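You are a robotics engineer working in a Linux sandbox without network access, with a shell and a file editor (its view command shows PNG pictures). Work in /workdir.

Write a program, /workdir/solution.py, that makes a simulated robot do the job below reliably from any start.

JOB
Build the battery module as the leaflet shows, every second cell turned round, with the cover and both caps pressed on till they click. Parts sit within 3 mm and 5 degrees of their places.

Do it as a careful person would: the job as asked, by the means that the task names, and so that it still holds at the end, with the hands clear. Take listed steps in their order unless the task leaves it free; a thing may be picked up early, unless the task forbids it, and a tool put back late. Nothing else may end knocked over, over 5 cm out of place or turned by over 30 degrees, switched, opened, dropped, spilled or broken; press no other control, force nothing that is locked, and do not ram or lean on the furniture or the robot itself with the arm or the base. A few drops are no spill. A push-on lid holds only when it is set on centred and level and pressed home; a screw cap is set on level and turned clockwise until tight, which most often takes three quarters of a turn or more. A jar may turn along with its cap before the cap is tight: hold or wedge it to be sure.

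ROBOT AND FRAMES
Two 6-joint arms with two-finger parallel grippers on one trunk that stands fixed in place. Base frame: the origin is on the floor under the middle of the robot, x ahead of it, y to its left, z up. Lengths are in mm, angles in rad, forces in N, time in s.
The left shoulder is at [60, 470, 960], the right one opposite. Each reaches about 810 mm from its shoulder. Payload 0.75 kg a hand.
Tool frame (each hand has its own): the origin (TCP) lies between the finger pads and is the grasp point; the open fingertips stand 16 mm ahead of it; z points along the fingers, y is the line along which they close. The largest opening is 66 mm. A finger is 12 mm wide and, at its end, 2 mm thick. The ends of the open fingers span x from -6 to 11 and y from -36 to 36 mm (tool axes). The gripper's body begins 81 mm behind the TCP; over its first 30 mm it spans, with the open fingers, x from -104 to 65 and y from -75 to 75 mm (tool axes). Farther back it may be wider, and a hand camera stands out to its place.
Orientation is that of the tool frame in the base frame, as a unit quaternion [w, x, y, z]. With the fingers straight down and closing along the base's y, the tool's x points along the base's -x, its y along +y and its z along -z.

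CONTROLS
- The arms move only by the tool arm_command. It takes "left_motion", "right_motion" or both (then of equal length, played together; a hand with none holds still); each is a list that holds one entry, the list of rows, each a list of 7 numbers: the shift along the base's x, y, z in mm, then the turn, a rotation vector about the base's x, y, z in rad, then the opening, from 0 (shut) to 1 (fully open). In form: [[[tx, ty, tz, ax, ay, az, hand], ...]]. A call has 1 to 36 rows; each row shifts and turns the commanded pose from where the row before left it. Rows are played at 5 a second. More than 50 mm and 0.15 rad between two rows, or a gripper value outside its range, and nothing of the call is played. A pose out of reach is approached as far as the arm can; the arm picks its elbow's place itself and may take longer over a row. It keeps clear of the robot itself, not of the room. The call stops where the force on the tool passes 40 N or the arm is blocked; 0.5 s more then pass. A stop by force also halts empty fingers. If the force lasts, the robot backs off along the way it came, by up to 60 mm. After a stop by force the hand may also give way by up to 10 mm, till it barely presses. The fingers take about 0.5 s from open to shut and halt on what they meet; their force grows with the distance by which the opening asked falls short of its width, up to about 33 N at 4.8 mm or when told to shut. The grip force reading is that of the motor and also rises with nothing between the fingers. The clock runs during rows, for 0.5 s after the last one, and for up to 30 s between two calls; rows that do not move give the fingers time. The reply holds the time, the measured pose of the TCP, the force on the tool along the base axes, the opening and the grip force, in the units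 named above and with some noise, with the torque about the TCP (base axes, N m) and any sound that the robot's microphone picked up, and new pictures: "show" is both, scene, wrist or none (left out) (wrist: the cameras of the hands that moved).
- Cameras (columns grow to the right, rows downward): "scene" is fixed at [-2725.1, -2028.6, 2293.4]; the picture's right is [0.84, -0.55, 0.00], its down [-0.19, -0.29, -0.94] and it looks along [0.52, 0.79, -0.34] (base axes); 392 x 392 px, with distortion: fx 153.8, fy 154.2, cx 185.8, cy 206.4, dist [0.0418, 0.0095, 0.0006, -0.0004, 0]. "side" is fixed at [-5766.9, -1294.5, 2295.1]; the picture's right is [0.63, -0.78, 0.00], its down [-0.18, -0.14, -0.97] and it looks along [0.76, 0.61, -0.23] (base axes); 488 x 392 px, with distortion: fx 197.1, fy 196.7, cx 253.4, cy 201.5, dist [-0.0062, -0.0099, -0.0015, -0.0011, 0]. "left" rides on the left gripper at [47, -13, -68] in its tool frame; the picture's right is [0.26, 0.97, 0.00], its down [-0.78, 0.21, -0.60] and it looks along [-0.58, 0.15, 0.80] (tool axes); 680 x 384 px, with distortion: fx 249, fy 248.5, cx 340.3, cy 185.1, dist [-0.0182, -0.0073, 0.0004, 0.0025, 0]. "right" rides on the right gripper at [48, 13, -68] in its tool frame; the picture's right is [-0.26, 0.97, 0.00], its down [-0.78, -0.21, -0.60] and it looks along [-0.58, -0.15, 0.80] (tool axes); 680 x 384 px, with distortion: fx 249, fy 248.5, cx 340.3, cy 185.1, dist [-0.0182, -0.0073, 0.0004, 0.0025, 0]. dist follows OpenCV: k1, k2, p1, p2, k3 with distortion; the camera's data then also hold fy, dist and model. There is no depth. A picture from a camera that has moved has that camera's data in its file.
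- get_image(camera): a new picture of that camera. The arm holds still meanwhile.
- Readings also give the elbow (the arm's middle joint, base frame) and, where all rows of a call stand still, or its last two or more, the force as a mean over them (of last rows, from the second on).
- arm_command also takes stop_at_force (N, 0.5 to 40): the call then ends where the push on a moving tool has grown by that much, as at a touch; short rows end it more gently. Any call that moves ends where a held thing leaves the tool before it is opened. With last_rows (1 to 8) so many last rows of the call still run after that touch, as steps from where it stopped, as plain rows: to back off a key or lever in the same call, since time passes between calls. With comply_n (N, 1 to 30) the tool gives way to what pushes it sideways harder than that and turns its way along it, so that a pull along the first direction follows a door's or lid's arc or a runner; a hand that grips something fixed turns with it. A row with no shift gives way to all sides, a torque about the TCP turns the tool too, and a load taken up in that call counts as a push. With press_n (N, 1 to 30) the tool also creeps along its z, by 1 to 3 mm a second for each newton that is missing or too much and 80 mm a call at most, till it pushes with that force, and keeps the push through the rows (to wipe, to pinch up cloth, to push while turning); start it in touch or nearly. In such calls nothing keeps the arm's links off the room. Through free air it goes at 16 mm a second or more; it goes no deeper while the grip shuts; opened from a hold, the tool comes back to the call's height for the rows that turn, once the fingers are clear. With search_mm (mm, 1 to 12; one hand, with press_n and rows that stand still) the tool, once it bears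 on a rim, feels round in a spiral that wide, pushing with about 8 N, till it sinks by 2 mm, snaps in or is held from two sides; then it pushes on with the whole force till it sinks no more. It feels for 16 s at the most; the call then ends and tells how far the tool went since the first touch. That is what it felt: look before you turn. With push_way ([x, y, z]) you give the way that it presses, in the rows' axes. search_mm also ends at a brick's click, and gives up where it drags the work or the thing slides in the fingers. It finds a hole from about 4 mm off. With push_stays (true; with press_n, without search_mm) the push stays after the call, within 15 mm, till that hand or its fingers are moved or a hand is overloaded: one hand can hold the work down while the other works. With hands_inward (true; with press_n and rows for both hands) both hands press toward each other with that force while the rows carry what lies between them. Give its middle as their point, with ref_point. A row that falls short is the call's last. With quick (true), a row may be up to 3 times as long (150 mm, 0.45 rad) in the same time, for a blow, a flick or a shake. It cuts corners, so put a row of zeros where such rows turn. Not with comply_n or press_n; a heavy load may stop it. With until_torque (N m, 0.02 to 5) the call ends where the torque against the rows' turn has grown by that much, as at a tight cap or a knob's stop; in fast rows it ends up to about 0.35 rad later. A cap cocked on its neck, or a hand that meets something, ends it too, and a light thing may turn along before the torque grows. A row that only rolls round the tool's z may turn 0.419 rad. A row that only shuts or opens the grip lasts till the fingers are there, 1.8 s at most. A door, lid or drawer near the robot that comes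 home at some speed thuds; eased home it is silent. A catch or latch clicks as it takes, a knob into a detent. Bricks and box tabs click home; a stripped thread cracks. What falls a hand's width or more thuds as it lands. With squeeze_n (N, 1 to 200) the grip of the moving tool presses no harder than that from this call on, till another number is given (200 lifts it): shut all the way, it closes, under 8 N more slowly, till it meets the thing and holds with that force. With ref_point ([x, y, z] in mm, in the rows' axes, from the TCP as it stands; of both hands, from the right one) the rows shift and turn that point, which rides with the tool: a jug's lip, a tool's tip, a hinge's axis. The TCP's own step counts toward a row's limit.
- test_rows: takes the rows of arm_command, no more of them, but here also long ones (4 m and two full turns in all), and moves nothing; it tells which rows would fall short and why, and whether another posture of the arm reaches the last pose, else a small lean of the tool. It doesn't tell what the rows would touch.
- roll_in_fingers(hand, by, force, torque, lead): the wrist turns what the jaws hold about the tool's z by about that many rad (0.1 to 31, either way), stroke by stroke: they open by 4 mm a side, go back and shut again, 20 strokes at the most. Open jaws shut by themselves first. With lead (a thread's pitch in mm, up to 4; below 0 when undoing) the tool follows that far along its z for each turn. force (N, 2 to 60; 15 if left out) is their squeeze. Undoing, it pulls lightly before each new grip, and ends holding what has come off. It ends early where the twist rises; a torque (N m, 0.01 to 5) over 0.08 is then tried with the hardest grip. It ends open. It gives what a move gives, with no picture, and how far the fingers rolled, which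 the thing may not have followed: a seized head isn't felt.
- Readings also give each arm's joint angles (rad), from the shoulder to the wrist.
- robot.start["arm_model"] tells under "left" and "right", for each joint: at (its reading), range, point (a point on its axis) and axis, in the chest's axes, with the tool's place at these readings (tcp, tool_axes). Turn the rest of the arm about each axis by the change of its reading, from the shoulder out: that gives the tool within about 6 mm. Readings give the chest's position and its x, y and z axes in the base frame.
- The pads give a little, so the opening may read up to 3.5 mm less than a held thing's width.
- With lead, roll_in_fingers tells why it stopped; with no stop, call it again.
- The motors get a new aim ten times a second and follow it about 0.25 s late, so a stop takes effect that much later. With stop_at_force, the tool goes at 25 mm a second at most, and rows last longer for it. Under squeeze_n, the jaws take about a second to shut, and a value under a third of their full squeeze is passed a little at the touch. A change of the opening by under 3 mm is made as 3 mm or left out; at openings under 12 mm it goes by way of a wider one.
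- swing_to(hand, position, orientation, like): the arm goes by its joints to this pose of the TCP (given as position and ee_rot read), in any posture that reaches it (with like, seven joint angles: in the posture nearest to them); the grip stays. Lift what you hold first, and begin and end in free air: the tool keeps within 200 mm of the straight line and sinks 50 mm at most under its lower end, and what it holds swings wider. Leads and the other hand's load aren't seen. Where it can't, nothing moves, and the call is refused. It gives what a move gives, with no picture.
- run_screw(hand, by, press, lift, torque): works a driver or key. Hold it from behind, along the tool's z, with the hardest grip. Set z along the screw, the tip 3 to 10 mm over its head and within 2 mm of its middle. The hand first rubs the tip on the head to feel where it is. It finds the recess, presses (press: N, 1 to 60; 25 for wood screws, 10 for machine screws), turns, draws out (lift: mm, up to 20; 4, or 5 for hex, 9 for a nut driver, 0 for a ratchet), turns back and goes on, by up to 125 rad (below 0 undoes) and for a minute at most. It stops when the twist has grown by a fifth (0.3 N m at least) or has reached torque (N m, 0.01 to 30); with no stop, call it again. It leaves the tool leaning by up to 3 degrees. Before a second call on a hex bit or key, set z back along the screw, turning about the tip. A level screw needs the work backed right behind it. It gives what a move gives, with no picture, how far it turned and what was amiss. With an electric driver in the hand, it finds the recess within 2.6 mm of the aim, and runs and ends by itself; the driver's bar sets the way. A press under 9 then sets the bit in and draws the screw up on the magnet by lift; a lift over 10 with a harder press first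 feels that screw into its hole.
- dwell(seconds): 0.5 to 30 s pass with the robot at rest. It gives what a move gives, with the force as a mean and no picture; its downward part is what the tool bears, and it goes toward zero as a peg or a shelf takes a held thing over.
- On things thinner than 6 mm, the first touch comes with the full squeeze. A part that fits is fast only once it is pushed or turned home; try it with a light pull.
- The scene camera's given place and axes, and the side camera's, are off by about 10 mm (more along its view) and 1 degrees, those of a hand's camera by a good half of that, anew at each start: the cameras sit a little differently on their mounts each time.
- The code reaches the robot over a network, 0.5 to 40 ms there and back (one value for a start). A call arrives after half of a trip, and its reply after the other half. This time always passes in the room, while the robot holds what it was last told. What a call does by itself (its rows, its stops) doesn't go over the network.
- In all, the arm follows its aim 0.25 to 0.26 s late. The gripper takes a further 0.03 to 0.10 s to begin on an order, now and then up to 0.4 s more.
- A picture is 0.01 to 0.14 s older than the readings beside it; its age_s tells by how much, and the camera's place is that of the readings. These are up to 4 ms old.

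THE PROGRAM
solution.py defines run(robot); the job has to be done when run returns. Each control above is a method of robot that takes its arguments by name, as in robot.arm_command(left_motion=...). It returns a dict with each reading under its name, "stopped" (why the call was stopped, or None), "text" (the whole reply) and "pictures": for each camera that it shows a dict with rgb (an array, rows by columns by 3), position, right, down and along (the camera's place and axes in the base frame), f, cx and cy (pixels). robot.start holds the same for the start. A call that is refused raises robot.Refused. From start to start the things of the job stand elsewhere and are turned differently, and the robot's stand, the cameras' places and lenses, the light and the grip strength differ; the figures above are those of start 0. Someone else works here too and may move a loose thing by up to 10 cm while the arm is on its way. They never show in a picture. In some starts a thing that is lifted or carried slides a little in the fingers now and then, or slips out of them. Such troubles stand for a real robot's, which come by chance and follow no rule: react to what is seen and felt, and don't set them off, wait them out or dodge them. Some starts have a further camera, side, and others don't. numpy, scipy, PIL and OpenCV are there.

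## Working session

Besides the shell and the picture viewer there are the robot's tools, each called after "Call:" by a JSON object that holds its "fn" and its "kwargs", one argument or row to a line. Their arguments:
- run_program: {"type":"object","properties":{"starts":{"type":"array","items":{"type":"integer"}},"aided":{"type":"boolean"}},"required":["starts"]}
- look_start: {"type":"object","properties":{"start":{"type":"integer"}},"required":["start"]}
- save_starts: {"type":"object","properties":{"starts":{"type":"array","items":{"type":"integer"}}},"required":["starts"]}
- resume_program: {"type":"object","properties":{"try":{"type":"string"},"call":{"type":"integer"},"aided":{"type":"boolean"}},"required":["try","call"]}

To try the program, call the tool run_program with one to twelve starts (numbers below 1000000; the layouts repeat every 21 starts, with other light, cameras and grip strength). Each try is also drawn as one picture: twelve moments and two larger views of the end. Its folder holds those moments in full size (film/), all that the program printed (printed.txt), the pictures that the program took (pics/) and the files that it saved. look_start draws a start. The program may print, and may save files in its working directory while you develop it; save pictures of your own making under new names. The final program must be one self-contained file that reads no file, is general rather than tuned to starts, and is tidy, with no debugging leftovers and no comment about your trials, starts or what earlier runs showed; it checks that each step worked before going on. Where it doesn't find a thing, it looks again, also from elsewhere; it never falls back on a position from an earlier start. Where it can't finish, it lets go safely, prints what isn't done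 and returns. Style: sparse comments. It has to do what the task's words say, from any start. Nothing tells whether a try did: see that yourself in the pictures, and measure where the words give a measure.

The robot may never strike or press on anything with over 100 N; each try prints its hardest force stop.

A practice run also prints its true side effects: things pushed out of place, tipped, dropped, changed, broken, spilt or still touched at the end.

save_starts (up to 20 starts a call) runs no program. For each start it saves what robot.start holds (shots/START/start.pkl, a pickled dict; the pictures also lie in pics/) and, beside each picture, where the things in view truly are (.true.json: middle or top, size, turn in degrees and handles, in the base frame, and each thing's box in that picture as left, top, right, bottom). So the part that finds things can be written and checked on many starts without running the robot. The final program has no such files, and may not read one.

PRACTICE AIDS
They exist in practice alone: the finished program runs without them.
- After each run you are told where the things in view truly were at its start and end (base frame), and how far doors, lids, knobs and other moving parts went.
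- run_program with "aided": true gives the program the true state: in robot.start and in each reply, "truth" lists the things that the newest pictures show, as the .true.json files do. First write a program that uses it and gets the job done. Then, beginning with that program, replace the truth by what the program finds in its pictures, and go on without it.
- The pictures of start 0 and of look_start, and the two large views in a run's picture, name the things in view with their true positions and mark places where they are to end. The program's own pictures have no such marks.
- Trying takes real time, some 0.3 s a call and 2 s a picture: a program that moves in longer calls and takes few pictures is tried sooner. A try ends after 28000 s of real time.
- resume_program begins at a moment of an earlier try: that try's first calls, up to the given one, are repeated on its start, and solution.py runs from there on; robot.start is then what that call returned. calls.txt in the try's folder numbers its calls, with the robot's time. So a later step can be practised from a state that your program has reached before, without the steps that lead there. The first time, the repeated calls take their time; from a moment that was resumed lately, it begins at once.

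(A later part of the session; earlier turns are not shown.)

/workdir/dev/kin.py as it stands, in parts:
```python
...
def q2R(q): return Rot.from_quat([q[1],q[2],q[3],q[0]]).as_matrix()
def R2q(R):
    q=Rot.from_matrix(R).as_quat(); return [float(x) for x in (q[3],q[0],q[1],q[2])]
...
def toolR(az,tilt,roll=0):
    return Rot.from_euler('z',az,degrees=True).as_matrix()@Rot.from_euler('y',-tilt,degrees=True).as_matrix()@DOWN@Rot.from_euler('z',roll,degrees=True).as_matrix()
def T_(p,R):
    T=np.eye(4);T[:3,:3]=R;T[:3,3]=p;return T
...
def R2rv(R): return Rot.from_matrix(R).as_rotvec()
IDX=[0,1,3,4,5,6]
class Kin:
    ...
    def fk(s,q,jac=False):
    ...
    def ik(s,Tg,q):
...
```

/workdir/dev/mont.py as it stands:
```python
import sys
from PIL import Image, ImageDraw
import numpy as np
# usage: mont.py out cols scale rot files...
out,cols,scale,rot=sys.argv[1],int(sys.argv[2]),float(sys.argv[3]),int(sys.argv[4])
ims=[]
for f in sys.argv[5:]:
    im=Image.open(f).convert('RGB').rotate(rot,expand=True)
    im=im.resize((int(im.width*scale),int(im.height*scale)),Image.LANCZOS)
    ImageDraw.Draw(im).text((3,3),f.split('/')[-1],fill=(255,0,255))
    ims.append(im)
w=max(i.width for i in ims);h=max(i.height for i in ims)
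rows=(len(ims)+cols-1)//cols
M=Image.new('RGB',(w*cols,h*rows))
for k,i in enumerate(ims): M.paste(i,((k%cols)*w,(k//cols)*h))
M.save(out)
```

```bash
cd /workdir; python3 -c "import matplotlib" ; cat > /tmp/a.py <<'EOF'
import sys,pickle; sys.path.insert(0,'dev')
from kin import *
np.set_printoptions(precision=1,suppress=True,linewidth=200)
m,log=pickle.load(open('runs/004_start1/log.pkl','rb'))
K=Kin(m['right']);h='right'
q0=log[0][0]
e=[]
for q,r,tag in log:
    qr=np.array(r[h+'_joint angles'])[IDX]
    T=K.fk(qr); e.append(np.r_[T[:3,3]-r[h+'_position'],1000*R2rv(T[:3,:3]@q2R(r[h+'_ee_rot']).T)])
e=np.array(e);print('fk err',e.mean(0),e.std(0))
for j in range(6):
    L=[(q,r) for q,r,t in log if t==f'j{j}']
    print('j',j,'cmd',np.array([(q[j]-q0[j])*1000 for q,r in L]).round().astype(int).tolist())
    print('    got',np.array([(r[h+'_joint angles'][IDX[j]]-q0[j])*1000 for q,r in L]).round().astype(int).tolist())
prev=q0
for q,r,t in log[-43:]:
    qr=np.array(r[h+'_joint angles'])[IDX]
    T,J=K.fk(qr,True);J[:3]/=1000
    F=np.r_[r.get(h+'_mean force',r[h+'_wrist_force']),r[h+'_torque']]
    print(t,np.sign(q-prev).astype(int),(qr-q)*1000,(J.T@F).round(2).tolist());prev=q
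EOF
python3 /tmp/a.py
```

```text
fk err [ 0.   0.   0.1  0.2 -0.1 -0.1] [0.2 0.2 0.3 1.1 1.2 1.1]
j 0 cmd [4, 8, 12, 16, 20, 24, 28, 32, 28, 24, 20, 16, 12, 8, 4, 0, -4, -8, -12, -16, -20, -24, -28, -32, -28, -24, -20, -16, -12, -8, -4, 0]
    got [2, 6, 9, 13, 16, 21, 23, 30, 28, 25, 23, 18, 11, 11, 7, 2, -3, -5, -10, -10, -17, -22, -24, -28, -28, -28, -22, -17, -14, -10, -7, -3]
j 1 cmd [8, 16, 24, 32, 40, 48, 56, 64, 56, 48, 40, 32, 24, 16, 8, 0, -8, -16, -24, -32, -40, -48, -56, -64, -56, -48, -40, -32, -24, -16, -8, 0]
    got [23, 23, 25, 33, 42, 51, 54, 67, 67, 67, 67, 65, 65, 56, 49, 39, 35, 25, 16, 4, -3, -9, -22, -24, -26, -26, -26, -26, -22, -17, -9, -3]
j 2 cmd [8, 16, 24, 32, 40, 48, 56, 64, 56, 48, 40, 32, 24, 16, 8, 0, -8, -16, -24, -32, -40, -48, -56, -64, -56, -48, -40, -32, -24, -16, -8, 0]
    got [12, 21, 25, 30, 42, 51, 58, 65, 65, 58, 52, 44, 33, 28, 21, 14, 0, -9, -14, -24, -30, -35, -44, -54, -54, -42, -38, -26, -17, -10, -3, 0]
j 3 cmd [8, 16, 24, 32, 40, 48, 56, 64, 56, 48, 40, 32, 24, 16, 8, 0, -8, -16, -24, -32, -40, -48, -56, -64, -56, -48, -40, -32, -24, -16, -8, 0]
    got [4, 20, 20, 34, 39, 53, 53, 58, 60, 48, 41, 30, 30, 27, 9, 6, -3, -20, -22, -22, -40, -41, -59, -59, -59, -52, -43, -36, -27, -19, -12, 2]
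j 4 cmd [8, 16, 24, 32, 40, 48, 56, 64, 56, 48, 40, 32, 24, 16, 8, 0, -8, -16, -24, -32, -40, -48, -56, -64, -56, -48, -40, -32, -24, -16, -8, 0]
    got [2, 9, 23, 25, 40, 40, 47, 63, 61, 53, 51, 42, 21, 21, 16, 2, 2, -10, -17, -26, -29, -47, -50, -57, -56, -56, -47, -31, -28, -19, -15, -5]
j 5 cmd [8, 16, 24, 32, 40, 48, 56, 64, 56, 48, 40, 32, 24, 16, 8, 0, -8, -16, -24, -32, -40, -48, -56, -64, -56, -48, -40, -32, -24, -16, -8, 0]
    got [3, 14, 22, 29, 36, 47, 56, 64, 61, 56, 45, 40, 28, 22, 14, 10, -11, -16, -23, -26, -35, -40, -53, -53, -53, -53, -51, -39, -39, -21, -12, -4]
dwell [0 0 0 0 0 0] [-0.1 11.7  6.6  1.6 -0.6 -3.6] [-0.07, -0.36, -0.98, -0.06, -0.34, 0.0]
dwell [0 0 0 0 0 0] [-0.1 11.7  8.6  1.6 -0.6 -3.6] [-0.06, -0.3, -0.81, -0.07, -0.28, -0.01]
dwell [0 0 0 0 0 0] [-0.1 11.7  6.6  1.6 -0.6 -3.6] [0.01, 0.04, 0.15, -0.01, 0.07, -0.04]
rand [-1 -1  1 -1 -1  1] [ 5.2  0.1  0.7 -0.4 -1.7  1.5] [0.18, -2.18, -1.93, -0.37, -0.22, 0.06]
rand [ 1 -1 -1  1 -1 -1] [ 0.7 13.2 11.8  4.4 -7.1 -6.4] [0.47, 1.3, 3.11, -0.05, 1.17, -0.09]
rand [-1 -1 -1 -1  1  1] [  8.    3.7  13.9 -11.6  -6.3  10.7] [-0.34, 0.23, 3.5, 0.31, 1.42, -0.08]
rand [ 1 -1  1 -1  1  1] [ 7.9 10.6 -6.  -6.4  3.9 19.8] [-0.2, -1.77, -1.93, -0.45, -0.33, 0.06]
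rand [-1 -1 -1  1 -1 -1] [  8.4   2.4  14.9  -4.8 -12.2  11. ] [0.91, 0.39, 3.33, -0.24, 1.66, -0.09]
rand [ 1  1  1 -1 -1  1] [ 0.2  6.6  1.1  0.1 -4.8  3. ] [-0.54, -1.99, -1.83, -0.01, -0.35, 0.08]
rand [ 1  1 -1 -1  1  1] [ 0.4  4.8 15.4 -2.5 -3.5  4.2] [-1.26, 0.28, 3.44, 0.5, 1.96, 0.06]
rand [-1 -1  1  1 -1 -1] [ 10.3  16.9  -2.1  -8.9 -10.6  15.5] [0.24, -0.56, -1.32, 0.06, -0.81, -0.05]
rand [ 1 -1  1 -1  1  1] [-2.5  9.1  4.9  1.4 -7.1 -1.8] [-1.29, -0.1, 2.96, 0.8, 1.55, 0.02]
rand [-1 -1  1  1 -1 -1] [  8.2  -2.9  17.5  -2.  -11.1   2.7] [0.3, 0.58, 3.64, -0.16, 1.73, 0.01]
rand [ 1  1  1 -1 -1  1] [ 0.6  3.9 -3.7 -5.4 -0.4  2. ] [-0.43, -2.01, -1.92, -0.08, -0.21, 0.03]
rand [ 1  1 -1 -1  1  1] [-5.1 10.4 -1.  11.5  0.1 -8.2] [-1.47, 0.03, 3.11, 0.59, 1.82, 0.04]
rand [-1 -1  1  1 -1 -1] [  6.9  49.3  -2.6 -10.4   4.2  16.5] [1.22, 1.79, -0.96, 0.06, -1.17, -0.05]
rand [-1 -1 -1  1 -1 -1] [ 3.6 22.3 10.3 -4.   0.9  8.3] [0.14, 1.96, 2.76, 0.21, 1.12, -0.01]
rand [ 1 -1  1  1  1 -1] [ 4.  39.3  5.9 -6.  -8.  14.5] [-0.01, 1.36, -1.36, -0.08, -1.7, -0.03]
rand [ 1  1  1 -1 -1  1] [ -1.5  14.1  -9.8  23.2   8.9 -23.1] [-0.21, -1.51, -0.02, 0.09, 0.4, 0.09]
rand [ 1 -1 -1  1  1 -1] [-5.  38.   5.3 -1.5  0.3  5.3] [-0.25, 3.24, 2.16, 0.27, 0.27, 0.04]
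rand [-1  1 -1 -1 -1  1] [ 2.3 12.3  2.3  1.2  3.1 -4.9] [-0.29, 0.78, 4.13, 0.31, 2.13, -0.12]
rand [ 1 -1  1 -1  1 -1] [-6.8 41.4 -9.7  5.5 -6.6  5.6] [1.23, 0.73, -3.15, -0.48, -2.68, 0.09]
rand [-1  1 -1 -1 -1 -1] [-3.3  6.   6.4  5.3 -1.2 -3. ] [-1.28, 0.08, 3.27, 0.75, 2.24, 0.11]
rand [-1 -1  1  1  1 -1] [  4.6  33.7   3.5  -8.5 -10.6  14.7] [0.81, 0.32, -3.55, 0.12, -2.7, 0.01]
rand [-1  1  1 -1 -1  1] [ 3.5  6.4 -1.6  6.2  6.7 -7.5] [-0.06, -0.6, 1.9, 0.27, 1.3, 0.06]
rand [ 1 -1  1 -1 -1  1] [-2.5 23.3 -6.6 -3.5  0.5  9.2] [0.24, -0.53, -2.3, -0.3, -1.12, 0.03]
rand [-1 -1 -1  1 -1 -1] [ 4.2 41.9  4.  -3.4 -0.4  4.3] [0.11, 3.34, 1.88, 0.14, 0.63, 0.05]
rand [ 1  1 -1 -1  1  1] [-7.5 14.6 -2.  -3.9  1.2 -5.5] [-0.49, 0.27, 3.1, -0.02, 1.86, -0.11]
rand [-1 -1  1  1  1 -1] [  6.   44.1  -2.7  -8.4 -17.1  15.4] [0.55, 0.42, -2.96, 0.03, -2.16, -0.05]
rand [-1  1 -1 -1  1  1] [ 3.6 11.   9.3 -2.3 -7.9  2.4] [-0.44, 0.6, 3.66, 0.45, 1.96, 0.05]
rand [ 1  1 -1 -1  1  1] [-9.  11.9  0.7  4.3  0.5 -5.9] [-1.13, 0.76, 4.05, 0.18, 2.39, -0.05]
rand [-1 -1  1  1 -1 -1] [  2.    9.2   8.9  -4.  -12.3  10.2] [0.58, 0.77, 4.08, -0.12, 2.11, -0.01]
rand [ 1 -1  1 -1 -1  1] [  4.5  48.5 -10.  -34.5   4.7  40.9] [-0.79, 1.33, -2.88, -0.02, -1.4, 0.05]
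rand [-1 -1  1  1 -1 -1] [ 10.1  39.1  -9.2 -31.7  -5.5  41.5] [0.1, 0.78, -2.63, 0.06, -1.16, -0.02]
rand [ 1  1 -1 -1  1  1] [  3.6  14.2   5.7 -13.7  -2.   13.4] [-0.6, 0.48, 3.69, 0.09, 2.02, -0.07]
rand [-1 -1  1  1  1 -1] [ 10.3  20.7   8.1 -11.    0.2  12.9] [0.15, 1.71, 2.31, -0.03, 0.45, -0.05]
rand [ 1  1  1 -1 -1  1] [ 1.5 12.2  4.3 -7.   6.8 11.1] [-1.14, 0.11, 3.34, 0.57, 2.24, 0.07]
rand [ 1 -1 -1  1  1  1] [-1.6 48.6 -0.2 -1.2  1.9  5.2] [-0.03, 2.95, 1.87, 0.39, -0.39, -0.09]
rand [-1 -1  1  1 -1 -1] [ 11.2  35.   -6.1 -16.1   0.8  23. ] [0.44, 0.08, -3.43, 0.07, -2.02, -0.02]
rand [-1  1 -1  1 -1 -1] [ 3.4  8.7  7.9 -9.3  4.4 13.5] [0.62, 0.21, 3.33, -0.0, 1.93, -0.06]
rand [-1 -1  1  1  1 -1] [ 14.8  34.5  -3.6 -18.1 -13.7  20. ] [0.37, -0.01, -3.36, 0.34, -2.25, -0.04]
rand [ 1  1 -1 -1 -1  1] [  7.7   4.8   9.2 -12.4   1.7  15.1] [-0.76, 0.55, 3.52, 0.07, 1.75, 0.03]
rand [ 1 -1  1  1 -1  1] [ -1.9  39.9 -12.2  -7.4   7.   12.3] [0.04, 0.4, -3.09, -0.19, -1.54, -0.04]Traceback (most recent call last):
  File "<string>", line 1, in <module>
    import matplotlib
ModuleNotFoundError: No module named 'matplotlib'
```

```bash
cd /workdir; cat > solution.py <<'EOF'
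import numpy as np, pickle, os, sys, time
sys.path.insert(0,'/workdir/dev')
from kin import *
def run(robot):
    st=robot.start
    log=[]
    tr={}
    for t in st['truth']: tr.setdefault(t['name'],[]).append(t)
    KK={h:Kin(st['arm_model'][h]) for h in ('left','right')}
    cur={};Q={}
    def swing(h,T):
        r=robot.swing_to(hand=h,position=[float(x) for x in T[:3,3]],orientation=R2q(T[:3,:3]))
        cur[h]=T;Q[h]=np.array(r[h+'_joint angles'])[IDX]
    def go(h,p,R,g=1.0,show='wrist'):
        Tn=T_(p,R);T0=cur[h]
        q=KK[h].ik(Tn,Q[h])
        w=Tn[:3,3]-200*Tn[:3,2]-[60,470 if h=='left' else -470,960]
        if np.linalg.norm(w)>598 or (q<KK[h].rng[:,0]).any() or (q>KK[h].rng[:,1]).any():
            print('skip',p,np.linalg.norm(w),q);return
        Q[h]=q
        rv=R2rv(Tn[:3,:3]@T0[:3,:3].T);d=Tn[:3,3]-T0[:3,3]
        n=int(max(1,np.ceil(np.linalg.norm(d)/30),np.ceil(np.linalg.norm(rv)/0.12)))
        rows=[list(d/n)+list(rv/n)+[g]]*n+[[0]*6+[g]]*3
        r=robot.arm_command(**{h+'_motion':[[[float(x) for x in row] for row in rows]]},show=show)
        cur[h]=Tn
        if r['stopped']: print(r['stopped'])
        if show!='none': log.append((h,q.copy(),r))
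    c=np.array(tr['module case'][0]['centre'])
    h='right'
    swing('left',T_([300,300,1050],toolR(-30,20)))
    swing(h,T_([c[0]-80,c[1]-50,1020],toolR(10,20)))
    def P(dx,dy,z): return [c[0]+dx,c[1]+dy,z]
    go(h,P(-80,0,950),toolR(0,0))
    go(h,P(-40,0,900),toolR(0,-10))
    go(h,P(0,0,900),toolR(0,-25))
    go(h,P(0,0,830),toolR(0,-5))
    go(h,P(0,0,930),toolR(0,-5))
    go(h,P(-110,0,860),toolR(0,15))
    go(h,P(-110,0,820),toolR(0,25))
    go(h,P(-110,0,930),toolR(0,15))
    go(h,P(0,-90,920),toolR(60,5))
    go(h,P(0,-90,890),toolR(90,5))
    go(h,P(0,-30,890),toolR(90,-15))
    go(h,P(20,0,930),toolR(130,-20))
    go(h,P(20,0,900),toolR(170,-20))
    go(h,P(0,0,950),toolR(90,-15))
    go(h,P(0,0,950),toolR(0,0))
    s=sorted(tr['cell separator'],key=lambda t:t['centre'][1])[0];sc=np.array(s['centre']);ya=s['yaw']+90
    go(h,[sc[0]-20,sc[1]-60,900],toolR(ya+90,5))
    go(h,[sc[0]-10,sc[1]-80,810],toolR(ya+90,30))
    go(h,[sc[0]-10,sc[1]-80,900],toolR(ya+45,10))
    go(h,[sc[0],sc[1],880],toolR(ya,0))
    for g in (1,.75,.5,.25,0.): go(h,[sc[0],sc[1]-120,880],toolR(ya,-25),g)
    s=tr['push-on link'][1];sc=np.array(s['centre']);ya=(s['yaw']+90)%180-90
    go(h,[sc[0],sc[1],900],toolR(ya,0))
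    go(h,[sc[0],sc[1],785],toolR(ya,0))
    go(h,[sc[0],sc[1],785],toolR(ya+90 if ya<0 else ya-90,0))
    go(h,[sc[0],sc[1],785],toolR(ya+90 if ya<0 else ya-90,-25))
    go(h,[sc[0],sc[1],900],toolR(0,0))
    s=tr['module cover'][0];sc=np.array(s['centre']);ya=(s['yaw']+90)%180-90
    go(h,[sc[0],sc[1],900],toolR(ya,0))
    go(h,[sc[0],sc[1],830],toolR(ya,0))
    go(h,[sc[0]-60,sc[1],830],toolR(0,10))
    go(h,[sc[0],sc[1],850],toolR(0,-20))
    go(h,[sc[0],sc[1],1000],toolR(0,0),show='none')
    h='left'
    s=sorted(tr['slim prismatic cell'],key=lambda t:t['centre'][1])[-1];sc=np.array(s['centre']);ya=(s['yaw'])%180-90
    go(h,[sc[0],sc[1],950],toolR(ya,0))
    go(h,[sc[0],sc[1],890],toolR(ya,0))
    go(h,[sc[0],sc[1],890],toolR(ya,-20))
    go(h,[sc[0],sc[1],890],toolR(ya+90 if ya<0 else ya-90,0))
    go(h,[sc[0],sc[1],870],toolR(ya+90 if ya<0 else ya-90,20))
    go(h,[sc[0],sc[1],950],toolR(0,0))
    s=tr['black terminal cap'][0];sc=np.array(s['centre'])
    go(h,[sc[0],sc[1],950],toolR(0,0))
    go(h,[sc[0],sc[1],790],toolR(0,0))
    for g in (1,.75,.5,.25,0.): go(h,[sc[0],sc[1]+80,880],toolR(0,-25),g)
    pickle.dump((st,log),open('log.pkl','wb'))
EOF
```

```text
(no output)
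```

Call:
{"fn": "run_program", "kwargs": {
  "starts": [6],
  "aided": true
}}

```text
start 6: the program ran to its end; ended at 56 s after 26 calls; force stops 0; side effects: none; picture: runs/005_start6/film.png
truly, at the start (base frame, mm): slim prismatic cell middle [379.0, 80.0, 795.0], turned -81.0 degrees; slim prismatic cell middle [630.0, 183.0, 795.0], turned -167.0 degrees; slim prismatic cell middle [455.0, 164.0, 795.0], turned -94.0 degrees; slim prismatic cell middle [429.0, 288.0, 795.0], turned 143.0 degrees; cell separator middle [481.0, -250.0, 792.0], turned -85.0 degrees; push-on link middle [405.0, -199.0, 748.0], turned 81.0 degrees; cell separator middle [486.0, -310.0, 792.0], turned -85.0 degrees; push-on link middle [619.0, -137.0, 748.0], turned 29.0 degrees; cell separator middle [490.0, -370.0, 792.0], turned -85.0 degrees; push-on link middle [286.0, -272.0, 748.0], turned 138.0 degrees; module cover middle [653.0, -334.0, 765.0], turned 73.0 degrees; black terminal cap middle [567.0, 310.0, 751.0], turned 166.0 degrees; red terminal cap middle [535.0, 388.0, 751.0], turned -124.0 degrees; module case middle [505.0, -50.0, 798.0], turned -90.0 degrees; separator stand middle [486.0, -310.0, 755.0], turned -85.0 degrees
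truly, at the end (base frame, mm): slim prismatic cell middle [379.0, 80.0, 795.0], turned -81.0 degrees; slim prismatic cell middle [630.0, 183.0, 795.0], turned -167.0 degrees; push-on link middle [619.0, -137.0, 748.0], turned 29.0 degrees; cell separator middle [490.0, -370.0, 792.0], turned -85.0 degrees; module cover middle [653.0, -334.0, 765.0], turned 73.0 degrees; black terminal cap middle [567.0, 310.0, 751.0], turned 166.0 degrees; red terminal cap middle [535.0, 388.0, 751.0], turned -124.0 degrees; separator stand middle [486.0, -310.0, 755.0], turned -85.0 degrees; module case middle [505.0, -50.0, 798.0], turned -90.0 degrees; leaflet middle [863.0, -157.0, 873.0], turned -89.0 degrees
float64(-50.0), 900] 600.8334327525777 [ 0.82665298  1.03347054  0.45328595 -0.29444981  1.46523865 -2.1379417 ]
skip [np.float64(505.0), np.float64(-50.0), 950] 673.9012511281361 [ 0.81451377  1.00503008  0.38772681 -0.16326641  1.93704165 -0.78902404]
skip [np.float64(505.0), np.float64(-50.0), 950] 640.7222487162437 [7.56432462e-01 9.85615756e-01 3.75128613e-01 5.82844819e-04
 1.78141195e+00 7.55796073e-01]
skip [np.float64(619.0), np.float64(-137.0), 900] 665.5599146583273 [5.37225978e-01 1.15918900e+00 2.04861543e-01 1.01451864e-04
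 1.77845670e+00 3.04383807e-02]
skip [np.float64(619.0), np.float64(-137.0), 785] 651.1489844881892 [5.37268327e-01 1.30217019e+00 2.66435594e-01 7.84899000e-05
 1.57377879e+00 3.04010095e-02]
skip [np.float64(619.0), np.float64(-137.0), 785] 651.1489844881892 [5.37157639e-01 1.33936318e+00 1.90983587e-01 8.08140495e-04
 1.61120527e+00 1.60108617e+00]
skip [np.float64(619.0), np.float64(-137.0), 785] 653.5533443003499 [0.40768128 1.26028996 0.4087438  0.40407696 1.5235008  1.43830088]
skip [np.float64(619.0), np.float64(-137.0), 900] 665.5599146583273 [5.37161111e-01 1.16101710e+00 2.01163143e-01 4.69208194e-04
 1.78018628e+00 5.36407071e-01]
skip [np.float64(653.0), np.float64(-334.0), 900] 624.2956030599607 [ 2.25592267e-01  1.17119742e+00  1.51571032e-01 -6.30441854e-04
  1.81920544e+00 -1.04939068e+00]
skip [np.float64(653.0), np.float64(-334.0), 830] 612.409176939732 [ 2.25592264e-01  1.25969002e+00  1.98334976e-01 -6.33475785e-04
  1.68394893e+00 -1.04930179e+00]
skip [np.float64(653.0), np.float64(-334.0), 850] 679.7247256664044 [0.20287011 1.32149391 0.07251131 0.0671552  2.08889736 0.21967057]
skip [np.float64(653.0), np.float64(-334.0), 1000] 654.0221708780215 [2.25431712e-01 1.04268698e+00 1.08999098e-01 2.44060295e-04
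 1.99065868e+00 2.24765294e-01]
skip [np.float64(567.0), np.float64(390.0), 880] 605.4371431419128 [0.13433202 1.16593024 0.2796382  0.06682983 2.12874805 0.15644498]
skip [np.float64(567.0), np.float64(390.0), 880] 605.4371431419128 [0.13433202 1.16593024 0.2796382  0.06682983 2.12874805 0.15644498]
skip [np.float64(567.0), np.float64(390.0), 880] 605.4371431419128 [0.13433202 1.16593024 0.2796382  0.06682983 2.12874805 0.15644498]
skip [np.float64(567.0), np.float64(390.0), 880] 605.4371431419128 [0.13433202 1.16593024 0.2796382  0.06682983 2.12874805 0.15644498]
skip [np.float64(567.0), np.float64(390.0), 880] 605.4371431419128 [0.13433202 1.16593024 0.2796382  0.06682983 2.12874805 0.15644498]
```

```bash
cd /workdir; P=runs/005_start6/pics; ls $P | grep png | tr '\n' ' '; F=($(ls $P/*_right.png | tail -n +2)); python3 dev/mont.py /tmp/m.png 2 1 180 ${F[0]} ${F[1]} ${F[2]} ${F[5]} ${F[6]} ${F[7]} ${F[8]} ${F[10]}
```

```text
000_left.png 000_right.png 000_scene.png 000_side.png 003_right.png 004_right.png 006_right.png 007_right.png 008_right.png 010_right.png 011_right.png 013_right.png 014_right.png 015_right.png 017_right.png 018_right.png 019_right.png 021_right.png 022_right.png 023_right.png 025_left.png 026_left.png 028_left.png 029_left.png 031_left.png 032_left.png 033_left.png 035_left.png 
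```

View /tmp/m.png

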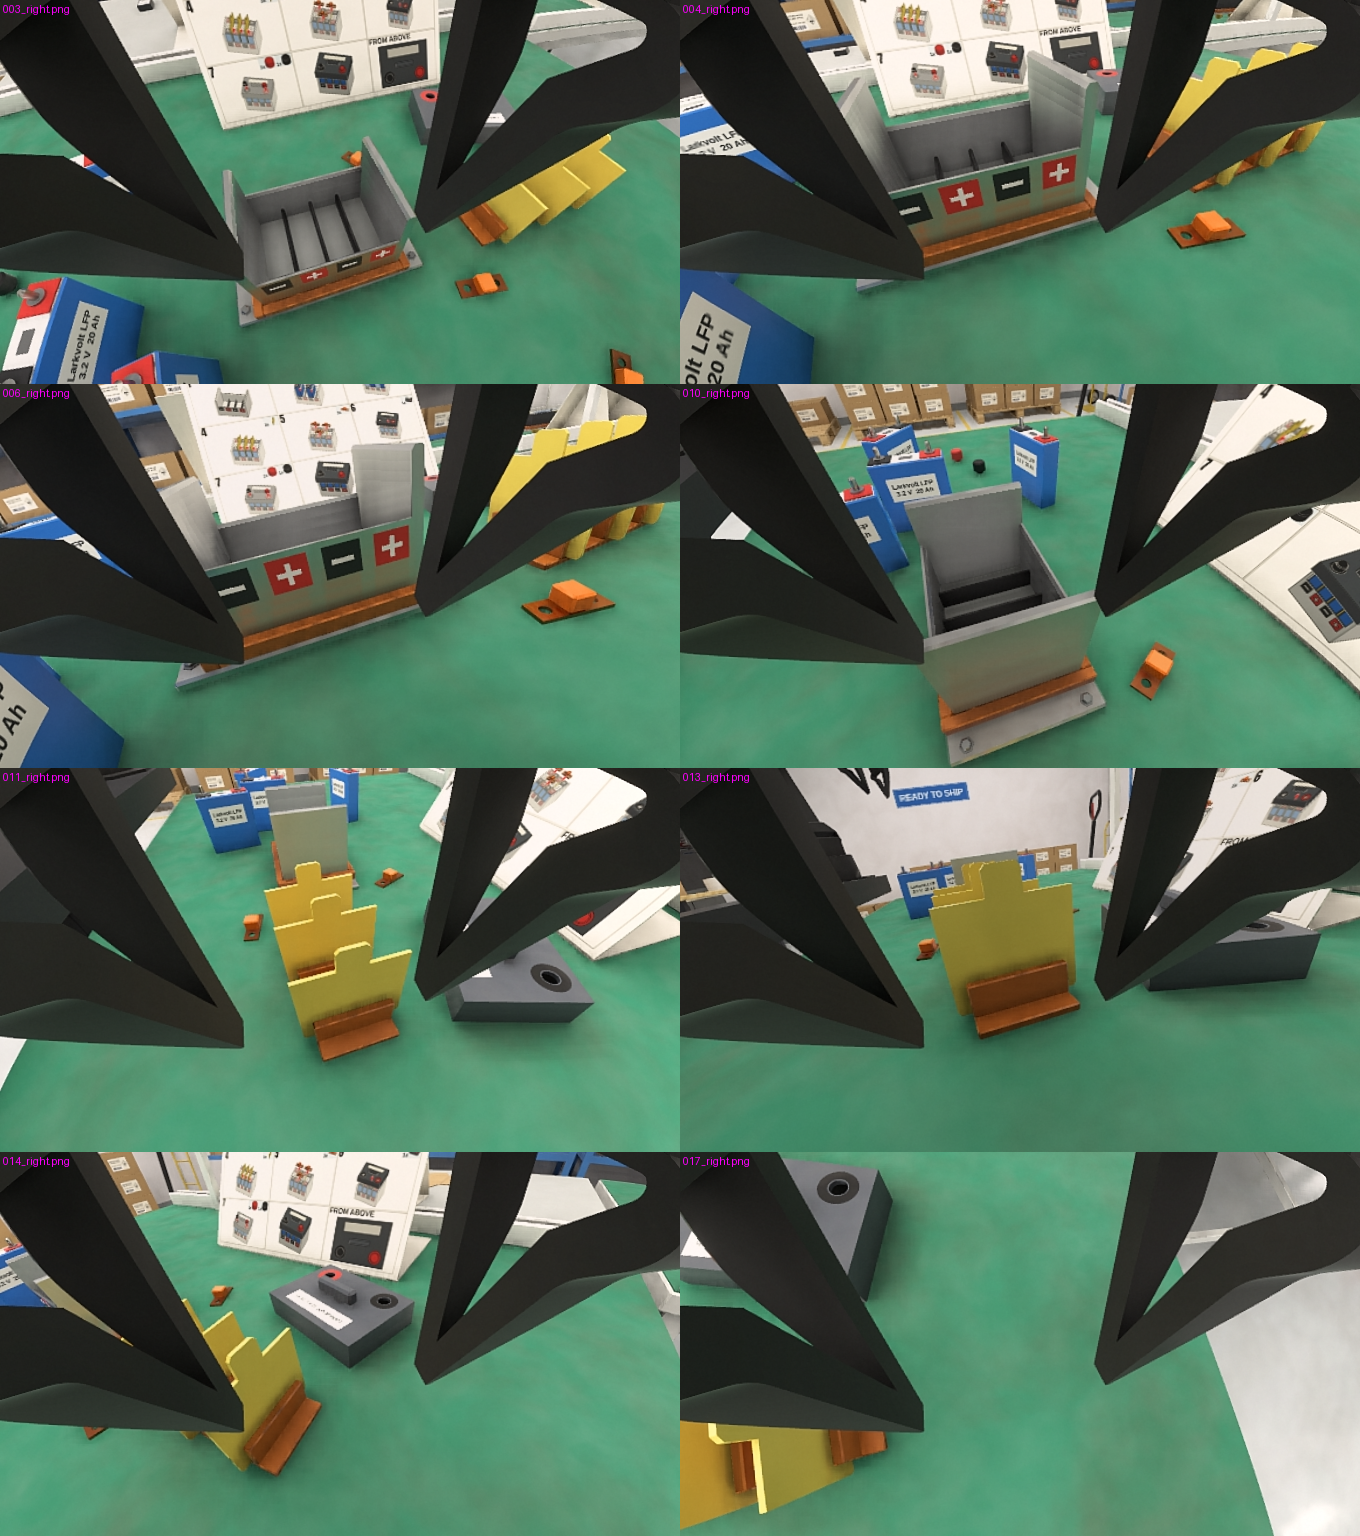

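```bash
cd /workdir; cat > dev/crop.py <<'EOF'
import sys
from PIL import Image, ImageDraw
# usage: crop.py out cols scale  file:x0,y0,x1,y1 ...   (coordinates in the picture turned by 180 deg)
out,cols,sc=sys.argv[1],int(sys.argv[2]),float(sys.argv[3]);ims=[]
for a in sys.argv[4:]:
    f,b=a.split(':');b=[int(x) for x in b.split(',')]
    im=Image.open(f).convert('RGB').rotate(180).crop(b);ims.append(im.resize((int(im.width*sc),int(im.height*sc)),Image.BICUBIC))
w=max(i.width for i in ims);h=max(i.height for i in ims);rows=(len(ims)+cols-1)//cols
M=Image.new('RGB',(w*cols,h*rows))
for k,i in enumerate(ims): M.paste(i,((k%cols)*w,(k//cols)*h))
M.save(out)
EOF
P=runs/005_start6/pics; python3 dev/crop.py /tmp/m.png 2 2.8 $P/003_right.png:200,120,450,335 $P/004_right.png:190,30,440,245 $P/026_left.png:200,120,450,335 $P/031_left.png:200,120,450,335; python3 dev/mont.py /tmp/m2.png 3 0.7 180 $P/025_left.png $P/028_left.png $P/029_left.png $P/035_left.png $P/019_right.png $P/023_right.png
```

```text
(no output)
```

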